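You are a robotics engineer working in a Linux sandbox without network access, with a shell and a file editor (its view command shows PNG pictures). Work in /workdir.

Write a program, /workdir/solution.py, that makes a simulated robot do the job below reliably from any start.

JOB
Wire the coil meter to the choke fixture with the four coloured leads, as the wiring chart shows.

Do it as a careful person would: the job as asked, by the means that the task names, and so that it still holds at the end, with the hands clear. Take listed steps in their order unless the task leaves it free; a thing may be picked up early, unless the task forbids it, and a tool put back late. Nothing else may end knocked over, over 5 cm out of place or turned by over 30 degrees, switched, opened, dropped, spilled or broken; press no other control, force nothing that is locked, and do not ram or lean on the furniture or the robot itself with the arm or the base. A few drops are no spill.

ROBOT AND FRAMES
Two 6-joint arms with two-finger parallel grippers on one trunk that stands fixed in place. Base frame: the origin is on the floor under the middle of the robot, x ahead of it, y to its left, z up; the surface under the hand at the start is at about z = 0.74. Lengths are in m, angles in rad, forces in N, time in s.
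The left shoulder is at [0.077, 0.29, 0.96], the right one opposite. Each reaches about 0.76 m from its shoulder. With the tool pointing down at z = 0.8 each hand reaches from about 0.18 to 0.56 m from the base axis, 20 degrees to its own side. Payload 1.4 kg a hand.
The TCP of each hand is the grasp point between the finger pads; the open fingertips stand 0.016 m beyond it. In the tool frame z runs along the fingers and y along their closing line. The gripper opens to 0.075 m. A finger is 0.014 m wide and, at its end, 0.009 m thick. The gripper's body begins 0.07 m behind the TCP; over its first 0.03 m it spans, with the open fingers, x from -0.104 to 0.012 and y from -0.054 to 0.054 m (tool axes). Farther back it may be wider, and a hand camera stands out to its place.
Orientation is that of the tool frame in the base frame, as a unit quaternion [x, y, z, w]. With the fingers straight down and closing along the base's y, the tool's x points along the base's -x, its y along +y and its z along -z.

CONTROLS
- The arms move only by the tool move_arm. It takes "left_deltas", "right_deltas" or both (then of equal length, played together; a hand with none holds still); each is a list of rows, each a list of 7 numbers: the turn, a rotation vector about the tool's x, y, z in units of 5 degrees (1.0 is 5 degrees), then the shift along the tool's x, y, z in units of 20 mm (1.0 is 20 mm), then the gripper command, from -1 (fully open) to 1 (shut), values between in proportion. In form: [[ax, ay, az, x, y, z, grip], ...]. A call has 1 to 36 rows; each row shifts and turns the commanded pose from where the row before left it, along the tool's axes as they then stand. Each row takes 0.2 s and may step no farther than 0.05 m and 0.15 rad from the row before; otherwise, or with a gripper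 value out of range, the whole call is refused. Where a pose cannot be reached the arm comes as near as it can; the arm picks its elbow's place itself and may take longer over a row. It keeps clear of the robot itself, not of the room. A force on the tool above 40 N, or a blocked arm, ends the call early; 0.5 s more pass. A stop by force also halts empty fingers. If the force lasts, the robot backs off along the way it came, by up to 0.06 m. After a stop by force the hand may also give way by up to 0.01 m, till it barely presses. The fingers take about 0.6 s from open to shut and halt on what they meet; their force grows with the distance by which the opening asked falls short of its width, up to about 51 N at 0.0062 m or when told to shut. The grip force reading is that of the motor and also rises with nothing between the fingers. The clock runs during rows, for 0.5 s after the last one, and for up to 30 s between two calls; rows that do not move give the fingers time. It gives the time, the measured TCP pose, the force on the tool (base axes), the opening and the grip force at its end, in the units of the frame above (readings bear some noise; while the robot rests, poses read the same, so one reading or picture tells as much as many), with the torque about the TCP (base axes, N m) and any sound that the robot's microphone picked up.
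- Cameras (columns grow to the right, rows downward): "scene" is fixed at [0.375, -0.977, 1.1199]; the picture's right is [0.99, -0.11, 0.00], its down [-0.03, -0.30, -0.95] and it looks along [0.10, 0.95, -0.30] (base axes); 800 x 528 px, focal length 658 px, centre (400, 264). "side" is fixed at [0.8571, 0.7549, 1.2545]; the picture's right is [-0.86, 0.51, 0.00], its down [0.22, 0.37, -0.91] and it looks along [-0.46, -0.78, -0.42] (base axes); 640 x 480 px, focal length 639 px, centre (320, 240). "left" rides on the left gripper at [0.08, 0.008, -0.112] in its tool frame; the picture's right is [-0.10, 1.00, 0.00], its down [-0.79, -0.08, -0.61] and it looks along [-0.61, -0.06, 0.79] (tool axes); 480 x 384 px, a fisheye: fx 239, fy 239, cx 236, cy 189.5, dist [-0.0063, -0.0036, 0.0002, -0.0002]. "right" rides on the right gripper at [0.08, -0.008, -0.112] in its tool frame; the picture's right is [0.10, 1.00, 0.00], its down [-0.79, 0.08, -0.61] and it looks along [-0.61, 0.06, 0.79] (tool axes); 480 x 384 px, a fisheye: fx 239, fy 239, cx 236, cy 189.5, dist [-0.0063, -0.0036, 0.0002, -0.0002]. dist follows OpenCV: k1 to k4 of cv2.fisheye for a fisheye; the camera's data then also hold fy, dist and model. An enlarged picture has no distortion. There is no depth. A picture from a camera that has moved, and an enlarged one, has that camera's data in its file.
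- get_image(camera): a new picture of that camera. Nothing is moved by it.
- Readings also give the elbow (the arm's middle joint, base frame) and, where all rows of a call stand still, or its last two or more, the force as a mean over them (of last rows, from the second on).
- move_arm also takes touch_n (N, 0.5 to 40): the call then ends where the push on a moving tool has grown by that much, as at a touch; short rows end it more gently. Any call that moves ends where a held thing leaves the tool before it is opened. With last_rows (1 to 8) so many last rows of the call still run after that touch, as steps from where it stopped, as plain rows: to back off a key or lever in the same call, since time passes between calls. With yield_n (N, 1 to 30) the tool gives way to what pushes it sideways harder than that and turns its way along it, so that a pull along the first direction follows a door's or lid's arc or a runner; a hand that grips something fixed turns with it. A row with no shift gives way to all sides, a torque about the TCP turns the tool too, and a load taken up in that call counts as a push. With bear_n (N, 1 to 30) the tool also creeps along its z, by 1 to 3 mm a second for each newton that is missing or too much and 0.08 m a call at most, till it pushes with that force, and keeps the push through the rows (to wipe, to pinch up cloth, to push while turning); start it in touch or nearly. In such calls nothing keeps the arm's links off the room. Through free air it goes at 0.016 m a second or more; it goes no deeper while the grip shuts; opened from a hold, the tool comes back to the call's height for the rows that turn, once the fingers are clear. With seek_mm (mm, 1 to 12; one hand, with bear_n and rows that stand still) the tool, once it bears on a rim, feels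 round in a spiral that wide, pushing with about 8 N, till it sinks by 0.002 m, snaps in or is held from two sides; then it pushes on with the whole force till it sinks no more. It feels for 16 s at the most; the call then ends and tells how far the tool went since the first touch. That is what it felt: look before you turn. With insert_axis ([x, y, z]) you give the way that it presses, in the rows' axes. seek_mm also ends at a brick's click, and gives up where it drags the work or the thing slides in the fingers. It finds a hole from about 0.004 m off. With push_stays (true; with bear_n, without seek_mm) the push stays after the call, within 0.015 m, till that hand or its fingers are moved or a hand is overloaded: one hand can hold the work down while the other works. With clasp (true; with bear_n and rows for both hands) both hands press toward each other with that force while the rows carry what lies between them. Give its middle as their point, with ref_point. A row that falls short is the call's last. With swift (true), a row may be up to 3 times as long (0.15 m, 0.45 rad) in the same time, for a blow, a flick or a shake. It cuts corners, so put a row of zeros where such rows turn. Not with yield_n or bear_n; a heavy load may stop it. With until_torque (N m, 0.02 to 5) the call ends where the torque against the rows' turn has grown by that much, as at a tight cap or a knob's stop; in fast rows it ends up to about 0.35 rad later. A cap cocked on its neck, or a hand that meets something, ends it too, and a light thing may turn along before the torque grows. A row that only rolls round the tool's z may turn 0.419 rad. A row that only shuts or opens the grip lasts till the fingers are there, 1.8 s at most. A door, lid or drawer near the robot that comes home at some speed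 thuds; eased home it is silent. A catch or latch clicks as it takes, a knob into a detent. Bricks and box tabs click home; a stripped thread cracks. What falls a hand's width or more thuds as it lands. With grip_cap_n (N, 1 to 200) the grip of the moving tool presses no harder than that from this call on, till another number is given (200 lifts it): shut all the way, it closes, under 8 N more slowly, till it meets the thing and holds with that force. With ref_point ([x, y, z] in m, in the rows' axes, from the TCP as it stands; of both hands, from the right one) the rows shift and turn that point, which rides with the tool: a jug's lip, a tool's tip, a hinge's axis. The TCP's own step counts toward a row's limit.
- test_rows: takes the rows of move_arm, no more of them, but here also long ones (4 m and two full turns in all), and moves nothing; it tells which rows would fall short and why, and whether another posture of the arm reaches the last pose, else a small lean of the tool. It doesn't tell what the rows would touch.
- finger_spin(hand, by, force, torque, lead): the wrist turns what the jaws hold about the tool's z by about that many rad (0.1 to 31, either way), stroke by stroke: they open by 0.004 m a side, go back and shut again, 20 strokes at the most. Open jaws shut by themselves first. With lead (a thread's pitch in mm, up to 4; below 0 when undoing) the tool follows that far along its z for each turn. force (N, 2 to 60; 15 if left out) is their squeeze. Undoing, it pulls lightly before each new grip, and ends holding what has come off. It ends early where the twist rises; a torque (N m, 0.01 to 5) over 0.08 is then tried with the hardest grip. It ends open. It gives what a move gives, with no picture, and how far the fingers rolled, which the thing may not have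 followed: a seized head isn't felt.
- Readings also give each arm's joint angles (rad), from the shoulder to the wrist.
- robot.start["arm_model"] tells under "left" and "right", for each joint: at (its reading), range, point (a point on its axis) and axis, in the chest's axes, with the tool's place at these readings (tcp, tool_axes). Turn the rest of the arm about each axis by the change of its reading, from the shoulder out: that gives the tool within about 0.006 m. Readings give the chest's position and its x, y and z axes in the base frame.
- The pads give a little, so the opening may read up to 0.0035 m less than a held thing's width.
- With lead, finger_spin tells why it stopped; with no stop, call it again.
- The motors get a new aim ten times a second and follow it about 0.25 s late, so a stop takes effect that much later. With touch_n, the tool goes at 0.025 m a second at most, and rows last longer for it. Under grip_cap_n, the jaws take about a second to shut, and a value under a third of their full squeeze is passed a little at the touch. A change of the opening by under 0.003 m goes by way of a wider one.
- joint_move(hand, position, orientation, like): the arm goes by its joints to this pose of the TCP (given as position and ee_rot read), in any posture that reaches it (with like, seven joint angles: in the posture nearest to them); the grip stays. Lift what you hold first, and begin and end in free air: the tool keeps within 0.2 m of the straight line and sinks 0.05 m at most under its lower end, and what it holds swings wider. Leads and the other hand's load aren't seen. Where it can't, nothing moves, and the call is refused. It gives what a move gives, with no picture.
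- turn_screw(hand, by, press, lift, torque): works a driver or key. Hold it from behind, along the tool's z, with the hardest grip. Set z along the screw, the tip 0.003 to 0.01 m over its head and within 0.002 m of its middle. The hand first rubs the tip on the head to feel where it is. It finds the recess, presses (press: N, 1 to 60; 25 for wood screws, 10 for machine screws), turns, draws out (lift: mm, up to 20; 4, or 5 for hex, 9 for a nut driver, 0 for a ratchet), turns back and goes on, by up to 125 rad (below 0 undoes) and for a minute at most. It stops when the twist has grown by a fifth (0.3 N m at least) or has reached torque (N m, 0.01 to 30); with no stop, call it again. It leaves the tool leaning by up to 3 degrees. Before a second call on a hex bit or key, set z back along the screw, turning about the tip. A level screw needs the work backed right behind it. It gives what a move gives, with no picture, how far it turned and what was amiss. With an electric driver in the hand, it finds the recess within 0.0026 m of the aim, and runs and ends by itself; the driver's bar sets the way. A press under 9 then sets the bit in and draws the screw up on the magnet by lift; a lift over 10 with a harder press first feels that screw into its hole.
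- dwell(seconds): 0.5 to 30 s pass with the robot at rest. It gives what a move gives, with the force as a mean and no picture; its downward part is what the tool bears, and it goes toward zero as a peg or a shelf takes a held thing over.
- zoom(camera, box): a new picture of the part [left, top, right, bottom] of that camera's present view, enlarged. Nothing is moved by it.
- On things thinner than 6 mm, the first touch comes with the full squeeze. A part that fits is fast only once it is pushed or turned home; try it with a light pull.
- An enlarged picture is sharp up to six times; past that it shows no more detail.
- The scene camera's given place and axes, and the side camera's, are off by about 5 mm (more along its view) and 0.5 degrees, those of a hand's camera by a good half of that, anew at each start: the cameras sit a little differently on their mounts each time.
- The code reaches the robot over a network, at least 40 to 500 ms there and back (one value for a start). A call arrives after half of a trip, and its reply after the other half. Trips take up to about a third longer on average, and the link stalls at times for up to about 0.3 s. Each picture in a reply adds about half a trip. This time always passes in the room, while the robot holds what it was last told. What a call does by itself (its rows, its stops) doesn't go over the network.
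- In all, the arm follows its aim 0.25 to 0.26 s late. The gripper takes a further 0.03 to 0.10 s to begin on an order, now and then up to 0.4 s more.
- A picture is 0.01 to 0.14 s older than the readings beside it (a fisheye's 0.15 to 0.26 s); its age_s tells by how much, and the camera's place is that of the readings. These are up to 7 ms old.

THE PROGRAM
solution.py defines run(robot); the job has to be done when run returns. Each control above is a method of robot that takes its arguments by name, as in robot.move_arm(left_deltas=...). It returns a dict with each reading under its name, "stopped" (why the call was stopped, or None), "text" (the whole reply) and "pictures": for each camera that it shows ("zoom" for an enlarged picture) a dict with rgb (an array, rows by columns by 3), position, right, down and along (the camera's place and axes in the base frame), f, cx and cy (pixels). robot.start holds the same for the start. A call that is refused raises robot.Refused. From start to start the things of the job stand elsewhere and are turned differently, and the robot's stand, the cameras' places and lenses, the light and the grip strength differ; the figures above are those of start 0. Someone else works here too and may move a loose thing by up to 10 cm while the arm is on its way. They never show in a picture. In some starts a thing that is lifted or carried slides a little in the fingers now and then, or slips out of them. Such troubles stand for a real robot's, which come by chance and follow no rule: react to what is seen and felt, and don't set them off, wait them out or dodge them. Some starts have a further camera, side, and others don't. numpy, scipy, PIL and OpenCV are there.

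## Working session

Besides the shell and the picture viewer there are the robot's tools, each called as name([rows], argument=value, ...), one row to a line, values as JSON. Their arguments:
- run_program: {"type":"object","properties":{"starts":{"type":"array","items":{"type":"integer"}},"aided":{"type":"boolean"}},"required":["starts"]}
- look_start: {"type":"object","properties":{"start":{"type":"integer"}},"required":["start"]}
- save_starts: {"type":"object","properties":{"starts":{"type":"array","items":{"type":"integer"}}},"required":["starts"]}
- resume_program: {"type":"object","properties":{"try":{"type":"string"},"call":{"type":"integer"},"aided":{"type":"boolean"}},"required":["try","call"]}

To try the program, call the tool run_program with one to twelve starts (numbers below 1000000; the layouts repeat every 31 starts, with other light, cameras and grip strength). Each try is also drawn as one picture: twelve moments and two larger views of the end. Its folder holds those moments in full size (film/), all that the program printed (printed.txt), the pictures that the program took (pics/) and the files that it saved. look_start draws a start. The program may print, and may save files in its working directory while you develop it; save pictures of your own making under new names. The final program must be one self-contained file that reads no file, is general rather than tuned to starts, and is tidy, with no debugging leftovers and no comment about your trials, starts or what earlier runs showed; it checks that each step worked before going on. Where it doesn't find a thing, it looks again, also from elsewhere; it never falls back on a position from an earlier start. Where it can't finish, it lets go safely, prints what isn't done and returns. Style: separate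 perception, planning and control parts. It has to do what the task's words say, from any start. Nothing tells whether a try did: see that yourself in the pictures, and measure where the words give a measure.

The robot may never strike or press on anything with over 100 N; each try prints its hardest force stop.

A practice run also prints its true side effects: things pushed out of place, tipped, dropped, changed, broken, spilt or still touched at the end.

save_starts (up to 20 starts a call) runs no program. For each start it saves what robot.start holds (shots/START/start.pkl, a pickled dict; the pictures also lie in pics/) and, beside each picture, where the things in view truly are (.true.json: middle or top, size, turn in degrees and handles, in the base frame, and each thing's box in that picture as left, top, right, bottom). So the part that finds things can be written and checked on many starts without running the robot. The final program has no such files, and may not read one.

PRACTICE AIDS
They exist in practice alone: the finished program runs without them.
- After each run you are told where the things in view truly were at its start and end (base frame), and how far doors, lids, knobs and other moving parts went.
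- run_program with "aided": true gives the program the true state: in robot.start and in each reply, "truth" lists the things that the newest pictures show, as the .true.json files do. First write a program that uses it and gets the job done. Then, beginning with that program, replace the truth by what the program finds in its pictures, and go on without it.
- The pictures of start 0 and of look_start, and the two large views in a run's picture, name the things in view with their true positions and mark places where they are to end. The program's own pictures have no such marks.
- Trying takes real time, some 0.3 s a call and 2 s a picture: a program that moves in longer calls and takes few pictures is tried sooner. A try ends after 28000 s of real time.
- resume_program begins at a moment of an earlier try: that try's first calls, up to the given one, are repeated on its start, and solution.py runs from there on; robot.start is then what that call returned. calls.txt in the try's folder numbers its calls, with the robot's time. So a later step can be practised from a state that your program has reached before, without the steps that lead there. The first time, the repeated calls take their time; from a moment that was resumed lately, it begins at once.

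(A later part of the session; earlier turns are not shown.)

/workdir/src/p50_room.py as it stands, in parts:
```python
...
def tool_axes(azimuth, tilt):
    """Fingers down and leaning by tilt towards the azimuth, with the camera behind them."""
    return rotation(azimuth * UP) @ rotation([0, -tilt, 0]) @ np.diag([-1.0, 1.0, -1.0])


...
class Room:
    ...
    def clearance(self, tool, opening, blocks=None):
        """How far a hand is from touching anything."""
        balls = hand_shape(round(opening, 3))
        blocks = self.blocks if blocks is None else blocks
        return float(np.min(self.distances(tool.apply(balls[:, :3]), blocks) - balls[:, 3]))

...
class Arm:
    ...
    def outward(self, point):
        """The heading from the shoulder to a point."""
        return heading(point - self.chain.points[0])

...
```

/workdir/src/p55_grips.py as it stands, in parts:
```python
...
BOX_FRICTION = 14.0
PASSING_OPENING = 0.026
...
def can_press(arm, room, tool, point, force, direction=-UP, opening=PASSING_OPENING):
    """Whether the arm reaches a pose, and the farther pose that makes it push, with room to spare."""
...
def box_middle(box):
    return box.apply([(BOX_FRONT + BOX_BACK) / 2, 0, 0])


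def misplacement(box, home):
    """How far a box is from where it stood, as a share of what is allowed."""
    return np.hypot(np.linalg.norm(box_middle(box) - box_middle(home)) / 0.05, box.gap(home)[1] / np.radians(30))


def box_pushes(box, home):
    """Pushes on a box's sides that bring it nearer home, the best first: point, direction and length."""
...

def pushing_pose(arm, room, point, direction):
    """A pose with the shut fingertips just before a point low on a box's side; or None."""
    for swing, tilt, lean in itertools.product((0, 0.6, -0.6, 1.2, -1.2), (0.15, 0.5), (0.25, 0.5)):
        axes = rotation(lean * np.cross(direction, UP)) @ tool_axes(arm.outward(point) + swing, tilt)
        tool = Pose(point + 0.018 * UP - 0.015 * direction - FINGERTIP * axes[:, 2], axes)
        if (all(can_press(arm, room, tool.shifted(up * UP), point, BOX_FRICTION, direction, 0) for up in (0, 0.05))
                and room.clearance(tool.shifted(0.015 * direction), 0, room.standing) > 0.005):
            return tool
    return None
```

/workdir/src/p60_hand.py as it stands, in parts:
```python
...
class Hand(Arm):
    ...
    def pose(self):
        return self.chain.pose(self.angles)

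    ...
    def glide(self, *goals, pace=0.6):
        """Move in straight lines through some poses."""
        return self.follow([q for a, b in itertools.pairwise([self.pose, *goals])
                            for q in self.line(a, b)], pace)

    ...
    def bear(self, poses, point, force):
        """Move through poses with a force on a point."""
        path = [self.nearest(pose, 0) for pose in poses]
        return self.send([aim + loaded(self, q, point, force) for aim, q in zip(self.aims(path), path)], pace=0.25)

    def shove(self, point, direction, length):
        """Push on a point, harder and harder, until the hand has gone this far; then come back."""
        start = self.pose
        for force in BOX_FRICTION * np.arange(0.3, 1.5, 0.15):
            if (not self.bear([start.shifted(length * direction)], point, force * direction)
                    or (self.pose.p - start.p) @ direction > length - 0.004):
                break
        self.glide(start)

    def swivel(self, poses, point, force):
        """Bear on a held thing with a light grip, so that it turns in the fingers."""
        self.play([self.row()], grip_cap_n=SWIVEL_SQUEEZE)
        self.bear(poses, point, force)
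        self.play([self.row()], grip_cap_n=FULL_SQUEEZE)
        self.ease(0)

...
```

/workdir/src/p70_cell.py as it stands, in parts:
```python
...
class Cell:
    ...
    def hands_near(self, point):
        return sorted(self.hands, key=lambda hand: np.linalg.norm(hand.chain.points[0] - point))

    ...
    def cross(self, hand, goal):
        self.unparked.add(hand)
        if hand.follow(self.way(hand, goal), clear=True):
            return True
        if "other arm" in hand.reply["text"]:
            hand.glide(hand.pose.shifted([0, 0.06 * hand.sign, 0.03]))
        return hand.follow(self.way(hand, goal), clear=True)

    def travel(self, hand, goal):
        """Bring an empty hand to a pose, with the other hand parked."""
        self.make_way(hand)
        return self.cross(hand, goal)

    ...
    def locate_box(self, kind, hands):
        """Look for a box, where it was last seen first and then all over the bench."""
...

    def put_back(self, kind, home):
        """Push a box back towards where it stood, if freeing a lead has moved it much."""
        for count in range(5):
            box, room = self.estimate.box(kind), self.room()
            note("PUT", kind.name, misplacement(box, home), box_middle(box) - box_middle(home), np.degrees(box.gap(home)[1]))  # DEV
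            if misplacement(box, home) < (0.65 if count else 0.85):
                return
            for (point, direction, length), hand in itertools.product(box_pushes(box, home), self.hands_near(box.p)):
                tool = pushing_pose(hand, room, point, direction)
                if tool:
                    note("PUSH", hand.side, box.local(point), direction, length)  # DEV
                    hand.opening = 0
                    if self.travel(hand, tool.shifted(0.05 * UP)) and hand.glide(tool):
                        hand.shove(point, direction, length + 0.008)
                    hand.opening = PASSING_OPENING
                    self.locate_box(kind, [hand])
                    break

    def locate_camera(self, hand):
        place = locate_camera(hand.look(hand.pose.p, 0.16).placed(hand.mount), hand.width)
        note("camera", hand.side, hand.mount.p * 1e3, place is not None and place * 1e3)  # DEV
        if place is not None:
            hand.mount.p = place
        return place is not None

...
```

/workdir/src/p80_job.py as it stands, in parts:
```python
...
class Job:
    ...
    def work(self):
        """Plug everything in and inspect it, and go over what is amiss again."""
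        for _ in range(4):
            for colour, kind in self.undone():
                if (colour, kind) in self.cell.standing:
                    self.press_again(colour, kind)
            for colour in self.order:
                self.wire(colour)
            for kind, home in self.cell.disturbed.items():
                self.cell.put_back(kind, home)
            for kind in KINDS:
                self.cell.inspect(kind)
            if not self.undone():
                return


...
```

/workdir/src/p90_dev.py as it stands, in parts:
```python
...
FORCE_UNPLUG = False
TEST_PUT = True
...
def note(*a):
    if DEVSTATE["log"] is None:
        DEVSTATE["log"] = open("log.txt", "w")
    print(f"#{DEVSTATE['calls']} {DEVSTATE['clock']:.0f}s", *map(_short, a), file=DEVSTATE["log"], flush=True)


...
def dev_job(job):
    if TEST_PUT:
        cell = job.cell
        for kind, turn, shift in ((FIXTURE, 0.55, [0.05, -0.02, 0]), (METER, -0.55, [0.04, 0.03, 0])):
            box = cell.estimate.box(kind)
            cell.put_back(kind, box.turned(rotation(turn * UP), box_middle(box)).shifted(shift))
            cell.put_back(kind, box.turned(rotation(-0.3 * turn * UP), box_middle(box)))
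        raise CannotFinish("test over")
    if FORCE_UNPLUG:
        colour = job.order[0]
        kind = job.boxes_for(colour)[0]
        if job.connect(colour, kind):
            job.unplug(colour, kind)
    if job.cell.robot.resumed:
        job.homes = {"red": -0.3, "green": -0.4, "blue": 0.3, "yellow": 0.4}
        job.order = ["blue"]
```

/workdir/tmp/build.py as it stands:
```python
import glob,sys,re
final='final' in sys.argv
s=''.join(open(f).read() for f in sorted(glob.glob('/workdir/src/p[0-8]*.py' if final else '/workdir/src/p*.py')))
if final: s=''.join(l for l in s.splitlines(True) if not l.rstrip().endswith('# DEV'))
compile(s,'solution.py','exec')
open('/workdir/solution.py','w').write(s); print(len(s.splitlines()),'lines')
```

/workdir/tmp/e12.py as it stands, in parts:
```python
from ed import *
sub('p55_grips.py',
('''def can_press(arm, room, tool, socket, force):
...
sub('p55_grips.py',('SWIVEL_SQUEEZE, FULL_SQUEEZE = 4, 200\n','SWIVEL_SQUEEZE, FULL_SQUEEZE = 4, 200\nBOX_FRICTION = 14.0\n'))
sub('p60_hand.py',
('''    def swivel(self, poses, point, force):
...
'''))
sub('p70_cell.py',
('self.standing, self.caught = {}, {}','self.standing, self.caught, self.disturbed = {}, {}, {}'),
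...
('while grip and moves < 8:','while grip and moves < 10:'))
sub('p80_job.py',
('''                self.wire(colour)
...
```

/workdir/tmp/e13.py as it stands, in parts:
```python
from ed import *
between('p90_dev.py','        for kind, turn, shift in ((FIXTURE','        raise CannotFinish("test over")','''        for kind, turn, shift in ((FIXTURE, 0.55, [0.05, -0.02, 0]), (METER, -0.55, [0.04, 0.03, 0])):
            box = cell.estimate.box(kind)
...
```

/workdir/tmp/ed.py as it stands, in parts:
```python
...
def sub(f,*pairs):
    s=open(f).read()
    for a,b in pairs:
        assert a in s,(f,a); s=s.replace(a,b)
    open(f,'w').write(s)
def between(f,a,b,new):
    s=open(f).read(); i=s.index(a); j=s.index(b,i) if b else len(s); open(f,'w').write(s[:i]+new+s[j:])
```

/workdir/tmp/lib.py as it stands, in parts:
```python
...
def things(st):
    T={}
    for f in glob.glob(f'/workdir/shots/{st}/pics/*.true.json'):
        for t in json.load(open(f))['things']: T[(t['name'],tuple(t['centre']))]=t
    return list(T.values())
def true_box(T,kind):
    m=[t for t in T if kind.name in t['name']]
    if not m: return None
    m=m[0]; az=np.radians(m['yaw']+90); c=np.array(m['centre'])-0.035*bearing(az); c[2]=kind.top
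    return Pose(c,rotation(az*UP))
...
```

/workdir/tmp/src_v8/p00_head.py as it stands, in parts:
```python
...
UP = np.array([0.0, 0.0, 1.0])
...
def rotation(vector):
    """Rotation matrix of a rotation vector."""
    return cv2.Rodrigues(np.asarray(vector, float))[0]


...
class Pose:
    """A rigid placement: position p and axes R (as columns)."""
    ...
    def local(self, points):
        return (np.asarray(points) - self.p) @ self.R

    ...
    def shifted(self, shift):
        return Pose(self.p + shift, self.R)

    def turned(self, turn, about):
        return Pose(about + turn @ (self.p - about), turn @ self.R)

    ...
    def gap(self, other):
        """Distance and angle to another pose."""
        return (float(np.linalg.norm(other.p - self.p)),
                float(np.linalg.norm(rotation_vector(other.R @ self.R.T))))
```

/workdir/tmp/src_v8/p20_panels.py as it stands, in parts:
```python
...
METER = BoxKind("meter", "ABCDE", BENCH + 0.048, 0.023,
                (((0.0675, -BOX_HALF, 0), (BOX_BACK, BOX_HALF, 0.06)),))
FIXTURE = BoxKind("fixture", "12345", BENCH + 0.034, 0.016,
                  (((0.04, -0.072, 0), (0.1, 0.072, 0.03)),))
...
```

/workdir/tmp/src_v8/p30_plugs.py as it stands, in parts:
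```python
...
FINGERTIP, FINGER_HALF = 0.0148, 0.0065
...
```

View /workdir/runs/032_start72/film.png

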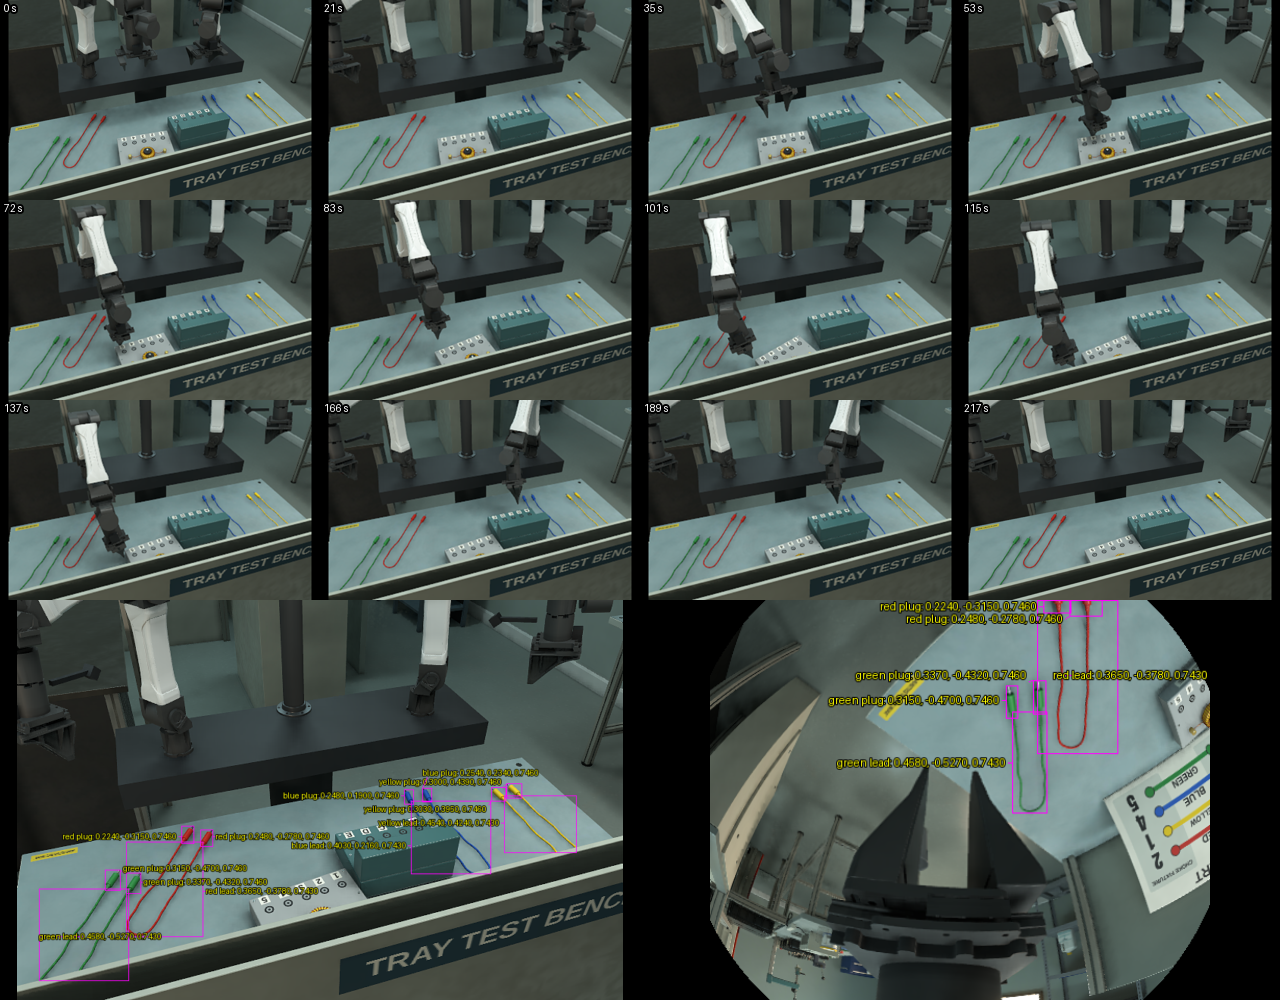

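```bash
cd /workdir/tmp; cat > e14.py <<'EOF'
from ed import *
between('p55_grips.py','def pushing_pose',None,'''def pushing_pose(arm, room, point, direction):
    """A pose with the shut fingertips, and nothing else, just before a point low on a box's side; or None."""
    for swing, tilt, lean in itertools.product((0, 0.6, -0.6, 1.2, -1.2), (0.15, 0.45, 0.75), (0.3, 0.55)):
        axes = rotation(lean * np.cross(direction, UP)) @ tool_axes(arm.outward(point) + swing, tilt)
        tool = Pose(point + 0.018 * UP - 0.018 * direction - FINGERTIP * axes[:, 2], axes)
        if (all(can_press(arm, room, tool.shifted(up * UP), point, BOX_FRICTION, direction, 0) for up in (0, 0.05))
                and room.clearance(tool.shifted(-0.01 * UP), 0, room.boxes) > 0.007
                and room.clearance(tool.shifted(0.018 * direction), 0, room.standing) > 0.005):
            return tool
    return None
''')
between('p60_hand.py','    def shove','    def swivel','''    def shove(self, point, direction, length):
        """Push on a point, harder and harder, until the hand has gone this far; then come back."""
        start = self.pose
        for share in np.linspace(0.25, 1, 8):
            if (not self.bear([start.shifted(share * length * direction)], point, share * BOX_FRICTION * direction)
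                    or (self.pose.p - start.p) @ direction > length - 0.004
                    or np.linalg.norm(self.force) > 1.5 * BOX_FRICTION):
                break
        self.glide(start)

''')
between('p70_cell.py','    def put_back','    def locate_camera','''    def push_box(self, kind, home):
        """Give a box one push towards where it stood; False if no hand can."""
        box, room = self.estimate.box(kind), self.room()
        for (point, direction, length), hand in itertools.product(box_pushes(box, home), self.hands_near(box.p)):
            tool = pushing_pose(hand, room, point, direction)
            if tool:
                note("PUSH", hand.side, box.local(point), direction, length)  # DEV
                hand.opening = 0
                if self.travel(hand, tool.shifted(0.05 * UP)) and hand.glide(tool):
                    hand.shove(point, direction, length + 0.01)
                hand.opening = PASSING_OPENING
                self.locate_box(kind, [hand])
                return True
        return False

    def put_back(self):
        """Push back the boxes that freeing a lead has moved much, for as long as that helps."""
        for kind, home in self.disturbed.items():
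            for most in (0.85, 0.65, 0.65, 0.65):
                amiss = misplacement(self.estimate.box(kind), home)
                note("PUT", kind.name, amiss, box_middle(self.estimate.box(kind)) - box_middle(home), np.degrees(self.estimate.box(kind).gap(home)[1]))  # DEV
                if (amiss < most or not self.push_box(kind, home)
                        or misplacement(self.estimate.box(kind), home) > amiss - 0.03):
                    break

''')
sub('p80_job.py',('''            for kind, home in self.cell.disturbed.items():
                self.cell.put_back(kind, home)
''','''            self.cell.put_back()
'''))
between('p90_dev.py','    if TEST_PUT:','    if FORCE_UNPLUG','''    if TEST_PUT and job.cell.estimate.box(METER).p[0] < 0.42:
        cell = job.cell
        case = int(cell.estimate.box(METER).p[1] > 0.13)
        for kind, turn, shift in [((FIXTURE, 0.45, [0.04, -0.01, 0]), (METER, -0.45, [0.035, 0.0, 0])), ((FIXTURE, 0.45, [0.0, 0.02, 0]), (METER, -0.45, [0.03, 0.0, 0]))][case]:
            box = cell.estimate.box(kind)
            cell.disturbed[kind] = box.turned(rotation(turn * UP), box_middle(box)).shifted(shift)
''')
EOF
python e14.py; python t44.py; python - <<'EOF'
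from lib import *
for st in range(31):
    T=things(st); print(st,true_box(T,METER).p[:2],true_box(T,FIXTURE).p[:2],end=' | ')
EOF
```

```text
 1 | 1.52 r90:1.05 r90:0.82 none | 1.56 r90:1.04 r90:0.56 | 1.56 l-90:1.05 l-90:0.60 | 1.52 l-0:1.04 r90:0.74 l-0:0.19 1.1s
 3 | 1.52 r90:0.99 r90:0.64 | 1.56 r90:1.06 r90:0.64 | 1.56 l-90:1.05 l-90:0.60 | 1.52 l-0:0.97 l-0:0.54 0.5s
 4 | 1.52 r90:1.19 none | 1.56 r90:1.04 r90:0.52 | 1.56 l-90:1.05 l-90:0.60 | 1.52 r90:1.15 l-0:0.68 r90:0.42 1.0s
 5 | 1.52 r90:1.11 r90:0.94 none | 1.56 r90:1.04 r90:0.52 | 1.56 l-90:1.05 l-90:0.60 | 1.52 l-0:1.11 r90:0.69 l-0:0.32 1.2s
 9 | 1.52 r90:1.13 r90:0.99 none | 1.56 r90:1.04 r90:0.52 | 1.56 l-90:1.05 l-90:0.60 | 1.52 l-0:1.13 r90:0.68 l-0:0.38 1.0s
14 | 1.52 r90:1.08 r90:0.79 none | 1.56 r90:1.05 r90:0.59 | 1.56 l-90:1.05 l-90:0.60 | 1.52 l-0:1.01 l-0:0.65 r90:0.19 0.8s
15 | 1.52 r90:1.08 r90:0.88 none | 1.56 r90:1.04 r90:0.54 | 1.56 l-90:1.05 l-90:0.60 | 1.52 l-0:1.07 r90:0.71 l-0:0.25 0.8s
18 | 1.52 r90:1.10 r90:0.93 none | 1.56 r90:1.04 r90:0.53 | 1.56 l-90:1.05 l-90:0.60 | 1.52 l-0:1.10 r90:0.70 l-0:0.30 0.9s
20 | 1.52 r90:1.04 r90:0.79 none | 1.56 r90:1.04 r90:0.57 | 1.56 l-90:1.05 l-90:0.60 | 1.52 l-0:1.03 l-0:0.71 r90:0.18 0.9s
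24 | 1.52 r90:1.08 r90:0.88 none | 1.56 l90:1.04 l90:0.54 | 1.56 l-90:1.05 l-90:0.60 | 1.52 l-0:1.07 r90:0.71 l-0:0.25 0.8s
29 | 1.52 r90:1.00 r90:0.69 none | 1.56 r90:1.05 r90:0.62 | 1.56 l-90:1.05 l-90:0.60 | 1.52 l-0:0.99 l-0:0.59 0.8s
0 [0.452 0.065] [ 0.403 -0.165] | 1 [0.452 0.065] [ 0.394 -0.158] | 2 [0.403 0.165] [ 0.36  -0.069] | 3 [0.502 0.115] [ 0.478 -0.111] | 4 [0.502 0.065] [ 0.48  -0.158] | 5 [0.502 0.115] [ 0.458 -0.113] | 6 [0.502 0.115] [ 0.543 -0.118] | 7 [0.502 0.115] [ 0.444 -0.104] | 8 [0.502 0.065] [ 0.498 -0.17 ] | 9 [0.453 0.015] [ 0.409 -0.207] | 10 [0.402 0.065] [ 0.453 -0.155] | 11 [0.402 0.215] [ 0.456 -0.013] | 12 [0.452 0.065] [ 0.45  -0.158] | 13 [0.453 0.015] [ 0.395 -0.216] | 14 [0.453 0.115] [ 0.5   -0.105] | 15 [0.452 0.115] [ 0.464 -0.121] | 16 [0.452 0.165] [ 0.457 -0.048] | 17 [0.502 0.015] [ 0.479 -0.212] | 18 [0.452 0.065] [ 0.437 -0.155] | 19 [0.552 0.215] [ 0.505 -0.018] | 20 [0.453 0.065] [ 0.38  -0.163] | 21 [0.403 0.165] [ 0.399 -0.073] | 22 [0.402 0.215] [0.366 0.   ] | 23 [0.503 0.215] [ 0.497 -0.015] | 24 [0.503 0.215] [ 0.51  -0.017] | 25 [0.503 0.115] [ 0.477 -0.118] | 26 [0.502 0.065] [ 0.515 -0.173] | 27 [0.452 0.165] [ 0.442 -0.073] | 28 [0.453 0.215] [ 0.469 -0.02 ] | 29 [0.502 0.115] [ 0.497 -0.112] | 30 [0.453 0.115] [ 0.443 -0.116] | 
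```

```bash
cd /workdir; python tmp/build.py; cp -r src tmp/src_v9
```

```text
2727 lines
```

run_program(starts=[84,86,82,66,67,69,91,81,85,103,63,79], aided=true)

```text
start 84: the program ran to its end; ended at 787 s after 482 calls; force stops 0; side effects: none; picture: runs/033_start84/film.png
truly, at the start (base frame, m): red lead middle [0.485, -0.211, 0.743]; red plug middle [0.358, -0.177, 0.746], turned -57.0 degrees; red plug middle [0.382, -0.214, 0.746], turned -57.0 degrees; yellow lead middle [0.447, 0.514, 0.743]; yellow plug middle [0.304, 0.573, 0.746], turned -104.0 degrees; yellow plug middle [0.293, 0.53, 0.746], turned -104.0 degrees; blue lead middle [0.451, 0.373, 0.743]; blue plug middle [0.318, 0.44, 0.746], turned -119.0 degrees; blue plug middle [0.297, 0.401, 0.746], turned -119.0 degrees; green lead middle [0.493, -0.373, 0.743]; green plug middle [0.365, -0.289, 0.746], turned -115.0 degrees; green plug middle [0.346, -0.329, 0.746], turned -115.0 degrees; coil meter middle [0.438, 0.215, 0.794], turned -90.0 degrees; choke fixture middle [0.401, -0.001, 0.771], turned -92.0 degrees; wiring chart middle [0.669, -0.136, 0.873], turned -94.0 degrees
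truly, at the end (base frame, m): red lead middle [0.464, 0.13, 0.847]; red plug middle [0.377, 0.036, 0.786], turned -42.0 degrees; red plug middle [0.403, 0.287, 0.8], turned -81.0 degrees; yellow lead middle [0.473, 0.137, 0.846]; yellow plug middle [0.37, 0.071, 0.786], turned -166.0 degrees; yellow plug middle [0.403, 0.251, 0.8], turned -101.0 degrees; blue lead middle [0.481, 0.094, 0.846]; blue plug middle [0.403, 0.179, 0.8], turned -95.0 degrees; blue plug middle [0.391, -0.035, 0.786], turned -13.0 degrees; green lead middle [0.478, 0.047, 0.802]; green plug middle [0.398, -0.07, 0.786], turned -54.0 degrees; green plug middle [0.403, 0.143, 0.8], turned 53.0 degrees; coil meter middle [0.438, 0.215, 0.794], turned -90.0 degrees
cpu 105

start 86: the program ran to its end; ended at 1572 s after 902 calls; force stops 0; side effects: cm green lead b on the floor; picture: runs/033_start86/film.png
truly, at the start (base frame, m): red lead middle [0.48, -0.052, 0.743]; red plug middle [0.326, -0.047, 0.746], turned -84.0 degrees; red plug middle [0.331, -0.09, 0.746], turned -84.0 degrees; yellow lead middle [0.596, 0.418, 0.743]; yellow plug middle [0.491, 0.532, 0.746], turned -129.0 degrees; yellow plug middle [0.464, 0.497, 0.746], turned -129.0 degrees; blue lead middle [0.479, 0.302, 0.769]; blue plug middle [0.349, 0.354, 0.746], turned -104.0 degrees; blue plug middle [0.338, 0.311, 0.746], turned -104.0 degrees; green lead middle [0.464, -0.113, 0.743]; green plug middle [0.325, -0.18, 0.746], turned -56.0 degrees; green plug middle [0.35, -0.216, 0.746], turned -56.0 degrees; coil meter middle [0.537, 0.215, 0.794], turned -90.0 degrees; choke fixture middle [0.544, -0.022, 0.773], turned -100.0 degrees
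truly, at the end (base frame, m): red lead middle [0.556, 0.133, 0.838]; red plug middle [0.503, 0.287, 0.8], turned 96.0 degrees; red plug middle [0.52, 0.012, 0.786], turned 174.0 degrees; yellow lead middle [0.595, 0.14, 0.845]; yellow plug middle [0.524, 0.048, 0.786], turned -152.0 degrees; yellow plug middle [0.503, 0.251, 0.8], turned -99.0 degrees; blue lead middle [0.58, 0.092, 0.84]; blue plug middle [0.512, -0.059, 0.786], turned -113.0 degrees; blue plug middle [0.503, 0.179, 0.8], turned 79.0 degrees; green lead middle [0.178, -0.383, 0.017]; green plug middle [0.04, -0.237, 0.052], turned -77.0 degrees; green plug middle [0.355, -0.412, 0.007], turned -55.0 degrees
Not done: the green lead is not home in socket 5 of the fixture.
Not done: the green lead is not home in socket E of the meter.
cpu 305

start 82: the program ran to its end; ended at 1467 s after 791 calls; force stops 0; side effects: none; picture: runs/033_start82/film.png
truly, at the start (base frame, m): red lead middle [0.419, -0.263, 0.743]; red plug middle [0.286, -0.339, 0.746], turned -52.0 degrees; red plug middle [0.313, -0.374, 0.746], turned -52.0 degrees; yellow lead middle [0.543, 0.387, 0.743]; yellow plug middle [0.389, 0.393, 0.746], turned -84.0 degrees; yellow plug middle [0.393, 0.349, 0.746], turned -84.0 degrees; blue lead middle [0.47, 0.172, 0.743]; blue plug middle [0.326, 0.228, 0.746], turned -103.0 degrees; blue plug middle [0.316, 0.185, 0.746], turned -103.0 degrees; green lead middle [0.478, -0.453, 0.743]; green plug middle [0.324, -0.437, 0.746], turned -88.0 degrees; green plug middle [0.326, -0.481, 0.746], turned -88.0 degrees; choke fixture middle [0.415, -0.164, 0.772], turned -94.0 degrees; coil meter middle [0.487, 0.065, 0.794], turned -90.0 degrees
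truly, at the end (base frame, m): red lead middle [0.49, -0.025, 0.838]; red plug middle [0.356, -0.125, 0.786], turned -143.0 degrees; red plug middle [0.47, 0.15, 0.8], turned -133.0 degrees; yellow lead middle [0.499, -0.026, 0.842]; yellow plug middle [0.372, -0.092, 0.786], turned -169.0 degrees; yellow plug middle [0.466, 0.113, 0.801], turned -104.0 degrees; blue lead middle [0.438, -0.083, 0.853]; blue plug middle [0.326, -0.19, 0.786], turned -95.0 degrees; blue plug middle [0.458, 0.042, 0.8], turned -85.0 degrees; green lead middle [0.435, -0.122, 0.822]; green plug middle [0.31, -0.222, 0.786], turned -106.0 degrees; green plug middle [0.455, 0.007, 0.8], turned 16.0 degrees; choke fixture middle [0.372, -0.172, 0.771], turned -115.0 degrees
cpu 162

start 66: the program ran to its end; ended at 1280 s after 641 calls; force stops 0; side effects: none; picture: runs/033_start66/film.png
truly, at the start (base frame, m): red lead middle [0.477, -0.286, 0.743]; red plug middle [0.328, -0.325, 0.746], turned -67.0 degrees; red plug middle [0.346, -0.366, 0.746], turned -67.0 degrees; yellow lead middle [0.489, 0.323, 0.743]; yellow plug middle [0.346, 0.381, 0.746], turned -104.0 degrees; yellow plug middle [0.336, 0.338, 0.746], turned -104.0 degrees; blue lead middle [0.524, 0.211, 0.743]; blue plug middle [0.379, 0.182, 0.746], turned -84.0 degrees; blue plug middle [0.384, 0.138, 0.746], turned -84.0 degrees; green lead middle [0.563, -0.447, 0.743]; green plug middle [0.413, -0.477, 0.746], turned -70.0 degrees; green plug middle [0.427, -0.518, 0.746], turned -70.0 degrees; choke fixture middle [0.512, -0.173, 0.772], turned -115.0 degrees; coil meter middle [0.537, 0.065, 0.794], turned -90.0 degrees
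truly, at the end (base frame, m): red lead middle [0.516, 0.022, 0.808]; red plug middle [0.503, 0.137, 0.8], turned 171.0 degrees; red plug middle [0.44, -0.144, 0.786], turned -123.0 degrees; yellow lead middle [0.569, -0.028, 0.848]; yellow plug middle [0.469, -0.123, 0.786], turned 156.0 degrees; yellow plug middle [0.503, 0.101, 0.8], turned -111.0 degrees; blue lead middle [0.462, -0.024, 0.809]; blue plug middle [0.503, 0.029, 0.801], turned -84.0 degrees; blue plug middle [0.383, -0.187, 0.786], turned -93.0 degrees; green lead middle [0.485, -0.13, 0.794]; green plug middle [0.353, -0.209, 0.786], turned -129.0 degrees; green plug middle [0.503, -0.007, 0.8], turned 39.0 degrees; choke fixture middle [0.432, -0.193, 0.771], turned -143.0 degrees
cpu 132

start 67: the program ran to its end; ended at 798 s after 470 calls; force stops 0; side effects: none; picture: runs/033_start67/film.png
truly, at the start (base frame, m): red lead middle [0.484, -0.253, 0.743]; red plug middle [0.331, -0.233, 0.746], turned -90.0 degrees; red plug middle [0.331, -0.277, 0.746], turned -90.0 degrees; yellow lead middle [0.496, 0.419, 0.743]; yellow plug middle [0.346, 0.455, 0.746], turned -95.0 degrees; yellow plug middle [0.342, 0.411, 0.746], turned -95.0 degrees; blue lead middle [0.488, 0.25, 0.743]; blue plug middle [0.339, 0.233, 0.746], turned -85.0 degrees; blue plug middle [0.343, 0.189, 0.746], turned -85.0 degrees; green lead middle [0.492, -0.372, 0.743]; green plug middle [0.344, -0.329, 0.746], turned -98.0 degrees; green plug middle [0.338, -0.372, 0.746], turned -98.0 degrees; choke fixture middle [0.492, -0.121, 0.772], turned -104.0 degrees; coil meter middle [0.537, 0.115, 0.794], turned -90.0 degrees
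truly, at the end (base frame, m): red lead middle [0.563, 0.024, 0.821]; red plug middle [0.468, -0.077, 0.786], turned -77.0 degrees; red plug middle [0.503, 0.187, 0.8], turned -63.0 degrees; yellow lead middle [0.574, 0.044, 0.85]; yellow plug middle [0.477, -0.042, 0.786], turned 102.0 degrees; yellow plug middle [0.503, 0.151, 0.8], turned -109.0 degrees; blue lead middle [0.538, -0.008, 0.847]; blue plug middle [0.503, 0.079, 0.801], turned -96.0 degrees; blue plug middle [0.452, -0.147, 0.786], turned -69.0 degrees; green lead middle [0.54, -0.066, 0.801]; green plug middle [0.444, -0.182, 0.786], turned -98.0 degrees; green plug middle [0.503, 0.043, 0.8], turned 46.0 degrees
cpu 103

start 69: the program ran to its end; ended at 917 s after 529 calls; force stops 0; side effects: none; picture: runs/033_start69/film.png
truly, at the start (base frame, m): red lead middle [0.551, -0.264, 0.743]; red plug middle [0.413, -0.288, 0.746], turned -74.0 degrees; red plug middle [0.425, -0.33, 0.746], turned -74.0 degrees; yellow lead middle [0.538, 0.37, 0.743]; yellow plug middle [0.415, 0.463, 0.746], turned -119.0 degrees; yellow plug middle [0.394, 0.424, 0.746], turned -119.0 degrees; blue lead middle [0.51, 0.151, 0.797]; blue plug middle [0.408, 0.217, 0.746], turned -97.0 degrees; blue plug middle [0.402, 0.172, 0.746], turned -98.0 degrees; green lead middle [0.502, -0.376, 0.743]; green plug middle [0.353, -0.413, 0.746], turned -68.0 degrees; green plug middle [0.369, -0.453, 0.746], turned -68.0 degrees; choke fixture middle [0.474, -0.123, 0.771], turned -121.0 degrees; coil meter middle [0.538, 0.115, 0.794], turned -90.0 degrees
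truly, at the end (base frame, m): red lead middle [0.514, 0.049, 0.842]; red plug middle [0.463, -0.074, 0.786], turned -106.0 degrees; red plug middle [0.503, 0.187, 0.8], turned -153.0 degrees; yellow lead middle [0.586, 0.042, 0.835]; yellow plug middle [0.482, -0.043, 0.786], turned -173.0 degrees; yellow plug middle [0.503, 0.151, 0.8], turned -88.0 degrees; blue lead middle [0.532, -0.058, 0.809]; blue plug middle [0.503, 0.079, 0.8], turned 131.0 degrees; blue plug middle [0.426, -0.136, 0.786], turned 38.0 degrees; green lead middle [0.523, -0.074, 0.813]; green plug middle [0.407, -0.166, 0.786], turned -98.0 degrees; green plug middle [0.503, 0.043, 0.8], turned 43.0 degrees
cpu 114

start 91: the program ran to its end; ended at 995 s after 584 calls; force stops 0; side effects: none; picture: runs/033_start91/film.png
truly, at the start (base frame, m): red lead middle [0.499, -0.155, 0.743]; red plug middle [0.346, -0.131, 0.746], turned -91.0 degrees; red plug middle [0.346, -0.175, 0.746], turned -91.0 degrees; yellow lead middle [0.548, 0.343, 0.743]; yellow plug middle [0.415, 0.394, 0.746], turned -122.0 degrees; yellow plug middle [0.392, 0.356, 0.746], turned -122.0 degrees; blue lead middle [0.64, 0.317, 0.743]; blue plug middle [0.483, 0.308, 0.746], turned -65.0 degrees; blue plug middle [0.502, 0.269, 0.746], turned -65.0 degrees; green lead middle [0.546, -0.488, 0.743]; green plug middle [0.414, -0.409, 0.746], turned -113.0 degrees; green plug middle [0.397, -0.449, 0.746], turned -113.0 degrees; coil meter middle [0.537, 0.115, 0.794], turned -90.0 degrees; choke fixture middle [0.532, -0.111, 0.772], turned -88.0 degrees
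truly, at the end (base frame, m): red lead middle [0.505, 0.026, 0.813]; red plug middle [0.503, 0.187, 0.8], turned -87.0 degrees; red plug middle [0.497, -0.077, 0.787], turned -131.0 degrees; yellow lead middle [0.522, 0.12, 0.819]; yellow plug middle [0.495, -0.041, 0.786], turned -108.0 degrees; yellow plug middle [0.503, 0.151, 0.8], turned -90.0 degrees; blue lead middle [0.577, -0.032, 0.825]; blue plug middle [0.501, -0.149, 0.786], turned -121.0 degrees; blue plug middle [0.503, 0.079, 0.8], turned -110.0 degrees; green lead middle [0.572, -0.07, 0.8]; green plug middle [0.502, -0.185, 0.786], turned -87.0 degrees; green plug middle [0.503, 0.043, 0.8], turned -71.0 degrees
cpu 132

start 81: the program ran to its end; ended at 915 s after 506 calls; force stops 0; side effects: none; picture: runs/033_start81/film.png
truly, at the start (base frame, m): red lead middle [0.54, -0.176, 0.743]; red plug middle [0.393, -0.129, 0.746], turned -100.0 degrees; red plug middle [0.385, -0.172, 0.746], turned -100.0 degrees; yellow lead middle [0.553, 0.519, 0.743]; yellow plug middle [0.398, 0.52, 0.746], turned -82.0 degrees; yellow plug middle [0.404, 0.477, 0.746], turned -82.0 degrees; blue lead middle [0.589, 0.358, 0.743]; blue plug middle [0.468, 0.34, 0.746], turned -116.0 degrees; blue plug middle [0.449, 0.3, 0.746], turned -116.0 degrees; green lead middle [0.659, -0.264, 0.743]; green plug middle [0.524, -0.338, 0.746], turned -53.0 degrees; green plug middle [0.55, -0.373, 0.746], turned -53.0 degrees; coil meter middle [0.588, 0.215, 0.794], turned -90.0 degrees; choke fixture middle [0.539, -0.026, 0.771], turned -103.0 degrees
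truly, at the end (base frame, m): red lead middle [0.585, 0.13, 0.833]; red plug middle [0.553, 0.287, 0.801], turned 168.0 degrees; red plug middle [0.514, 0.017, 0.786], turned -71.0 degrees; yellow lead middle [0.63, 0.136, 0.839]; yellow plug middle [0.523, 0.052, 0.786], turned -165.0 degrees; yellow plug middle [0.553, 0.251, 0.8], turned -102.0 degrees; blue lead middle [0.522, 0.12, 0.811]; blue plug middle [0.498, -0.053, 0.787], turned -129.0 degrees; blue plug middle [0.554, 0.179, 0.8], turned -106.0 degrees; green lead middle [0.587, 0.046, 0.82]; green plug middle [0.489, -0.088, 0.786], turned -97.0 degrees; green plug middle [0.553, 0.143, 0.8], turned -39.0 degrees
cpu 114

start 85: the program ran to its end; ended at 922 s after 492 calls; force stops 0; side effects: none; picture: runs/033_start85/film.png
truly, at the start (base frame, m): red lead middle [0.503, -0.176, 0.743]; red plug middle [0.37, -0.098, 0.746], turned -112.0 degrees; red plug middle [0.354, -0.139, 0.746], turned -112.0 degrees; yellow lead middle [0.572, 0.436, 0.743]; yellow plug middle [0.433, 0.503, 0.746], turned -107.0 degrees; yellow plug middle [0.419, 0.461, 0.746], turned -107.0 degrees; blue lead middle [0.474, 0.332, 0.743]; blue plug middle [0.338, 0.3, 0.746], turned -90.0 degrees; blue plug middle [0.338, 0.256, 0.746], turned -90.0 degrees; green lead middle [0.55, -0.282, 0.743]; green plug middle [0.41, -0.319, 0.746], turned -69.0 degrees; green plug middle [0.426, -0.36, 0.746], turned -69.0 degrees; coil meter middle [0.537, 0.215, 0.794], turned -90.0 degrees; choke fixture middle [0.532, -0.011, 0.771], turned -83.0 degrees
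truly, at the end (base frame, m): red lead middle [0.578, 0.127, 0.829]; red plug middle [0.494, 0.021, 0.786], turned -86.0 degrees; red plug middle [0.503, 0.287, 0.8], turned -144.0 degrees; yellow lead middle [0.588, 0.147, 0.847]; yellow plug middle [0.489, 0.057, 0.786], turned -168.0 degrees; yellow plug middle [0.503, 0.251, 0.8], turned -104.0 degrees; blue lead middle [0.502, 0.128, 0.826]; blue plug middle [0.502, -0.05, 0.786], turned -134.0 degrees; blue plug middle [0.503, 0.179, 0.8], turned -106.0 degrees; green lead middle [0.568, 0.041, 0.808]; green plug middle [0.505, -0.086, 0.786], turned -84.0 degrees; green plug middle [0.503, 0.143, 0.8], turned -68.0 degrees
cpu 120

start 103: the program ran to its end; ended at 655 s after 398 calls; force stops 0; side effects: none; picture: runs/033_start103/film.png
truly, at the start (base frame, m): red lead middle [0.365, -0.378, 0.743]; red plug middle [0.248, -0.278, 0.746], turned -123.0 degrees; red plug middle [0.224, -0.315, 0.746], turned -123.0 degrees; yellow lead middle [0.454, 0.424, 0.743]; yellow plug middle [0.3, 0.439, 0.746], turned -87.0 degrees; yellow plug middle [0.303, 0.395, 0.746], turned -87.0 degrees; blue lead middle [0.403, 0.216, 0.743]; blue plug middle [0.254, 0.234, 0.746], turned -98.0 degrees; blue plug middle [0.248, 0.19, 0.746], turned -98.0 degrees; green lead middle [0.458, -0.527, 0.743]; green plug middle [0.337, -0.432, 0.746], turned -120.0 degrees; green plug middle [0.315, -0.47, 0.746], turned -120.0 degrees; coil meter middle [0.437, 0.065, 0.794], turned -90.0 degrees; choke fixture middle [0.488, -0.158, 0.771], turned -95.0 degrees
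truly, at the end (base frame, m): red lead middle [0.506, 0.017, 0.841]; red plug middle [0.457, -0.119, 0.786], turned -86.0 degrees; red plug middle [0.403, 0.137, 0.8], turned -42.0 degrees; yellow lead middle [0.518, 0.031, 0.842]; yellow plug middle [0.461, -0.083, 0.786], turned -167.0 degrees; yellow plug middle [0.403, 0.101, 0.8], turned -111.0 degrees; blue lead middle [0.461, -0.049, 0.84]; blue plug middle [0.403, 0.029, 0.8], turned -99.0 degrees; blue plug middle [0.451, -0.191, 0.786], turned -53.0 degrees; green lead middle [0.505, -0.105, 0.807]; green plug middle [0.448, -0.227, 0.786], turned -85.0 degrees; green plug middle [0.403, -0.007, 0.8], turned 63.0 degrees
cpu 93

start 63: the program ran to its end; ended at 795 s after 480 calls; force stops 0; side effects: none; picture: runs/033_start63/film.png
truly, at the start (base frame, m): red lead middle [0.541, -0.327, 0.743]; red plug middle [0.385, -0.308, 0.746], turned -77.0 degrees; red plug middle [0.396, -0.351, 0.746], turned -77.0 degrees; yellow lead middle [0.566, 0.347, 0.743]; yellow plug middle [0.425, 0.413, 0.746], turned -101.0 degrees; yellow plug middle [0.417, 0.37, 0.746], turned -101.0 degrees; blue lead middle [0.551, 0.16, 0.743]; blue plug middle [0.429, 0.255, 0.746], turned -120.0 degrees; blue plug middle [0.408, 0.216, 0.746], turned -120.0 degrees; green lead middle [0.456, -0.467, 0.743]; green plug middle [0.305, -0.439, 0.746], turned -92.0 degrees; green plug middle [0.303, -0.483, 0.746], turned -92.0 degrees; choke fixture middle [0.429, -0.162, 0.771], turned -96.0 degrees
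truly, at the end (base frame, m): red lead middle [0.49, -0.021, 0.843]; red plug middle [0.398, -0.122, 0.786], turned -82.0 degrees; red plug middle [0.425, 0.137, 0.8], turned -37.0 degrees; yellow lead middle [0.505, -0.008, 0.847]; yellow plug middle [0.402, -0.086, 0.786], turned -163.0 degrees; yellow plug middle [0.429, 0.101, 0.8], turned -109.0 degrees; blue lead middle [0.48, -0.107, 0.835]; blue plug middle [0.39, -0.194, 0.786], turned 10.0 degrees; blue plug middle [0.438, 0.03, 0.8], turned -100.0 degrees; green lead middle [0.48, -0.117, 0.84]; green plug middle [0.387, -0.229, 0.786], turned -104.0 degrees; green plug middle [0.443, -0.006, 0.8], turned 3.0 degrees; choke fixture middle [0.429, -0.162, 0.771], turned -96.0 degrees
cpu 98

start 79: the program ran to its end; ended at 797 s after 488 calls; force stops 0; side effects: none; picture: runs/033_start79/film.png
truly, at the start (base frame, m): red lead middle [0.608, -0.397, 0.743]; red plug middle [0.465, -0.406, 0.746], turned -84.0 degrees; red plug middle [0.469, -0.449, 0.746], turned -84.0 degrees; yellow lead middle [0.628, 0.424, 0.743]; yellow plug middle [0.478, 0.385, 0.746], turned -67.0 degrees; yellow plug middle [0.495, 0.344, 0.746], turned -67.0 degrees; blue lead middle [0.511, 0.149, 0.743]; blue plug middle [0.391, 0.106, 0.746], turned -97.0 degrees; blue plug middle [0.385, 0.063, 0.746], turned -97.0 degrees; green lead middle [0.495, -0.535, 0.743]; green plug middle [0.372, -0.443, 0.746], turned -118.0 degrees; green plug middle [0.351, -0.482, 0.746], turned -118.0 degrees; choke fixture middle [0.514, -0.211, 0.771], turned -89.0 degrees; coil meter middle [0.538, 0.015, 0.794], turned -90.0 degrees
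truly, at the end (base frame, m): red lead middle [0.566, -0.065, 0.835]; red plug middle [0.479, -0.176, 0.786], turned -76.0 degrees; red plug middle [0.503, 0.087, 0.8], turned -61.0 degrees; yellow lead middle [0.579, -0.058, 0.847]; yellow plug middle [0.478, -0.14, 0.786], turned -166.0 degrees; yellow plug middle [0.503, 0.051, 0.8], turned -94.0 degrees; blue lead middle [0.458, -0.081, 0.792]; blue plug middle [0.48, -0.248, 0.787], turned -102.0 degrees; blue plug middle [0.504, -0.021, 0.8], turned -101.0 degrees; green lead middle [0.564, -0.16, 0.822]; green plug middle [0.481, -0.284, 0.786], turned -76.0 degrees; green plug middle [0.503, -0.057, 0.8], turned -50.0 degrees
cpu 115
```

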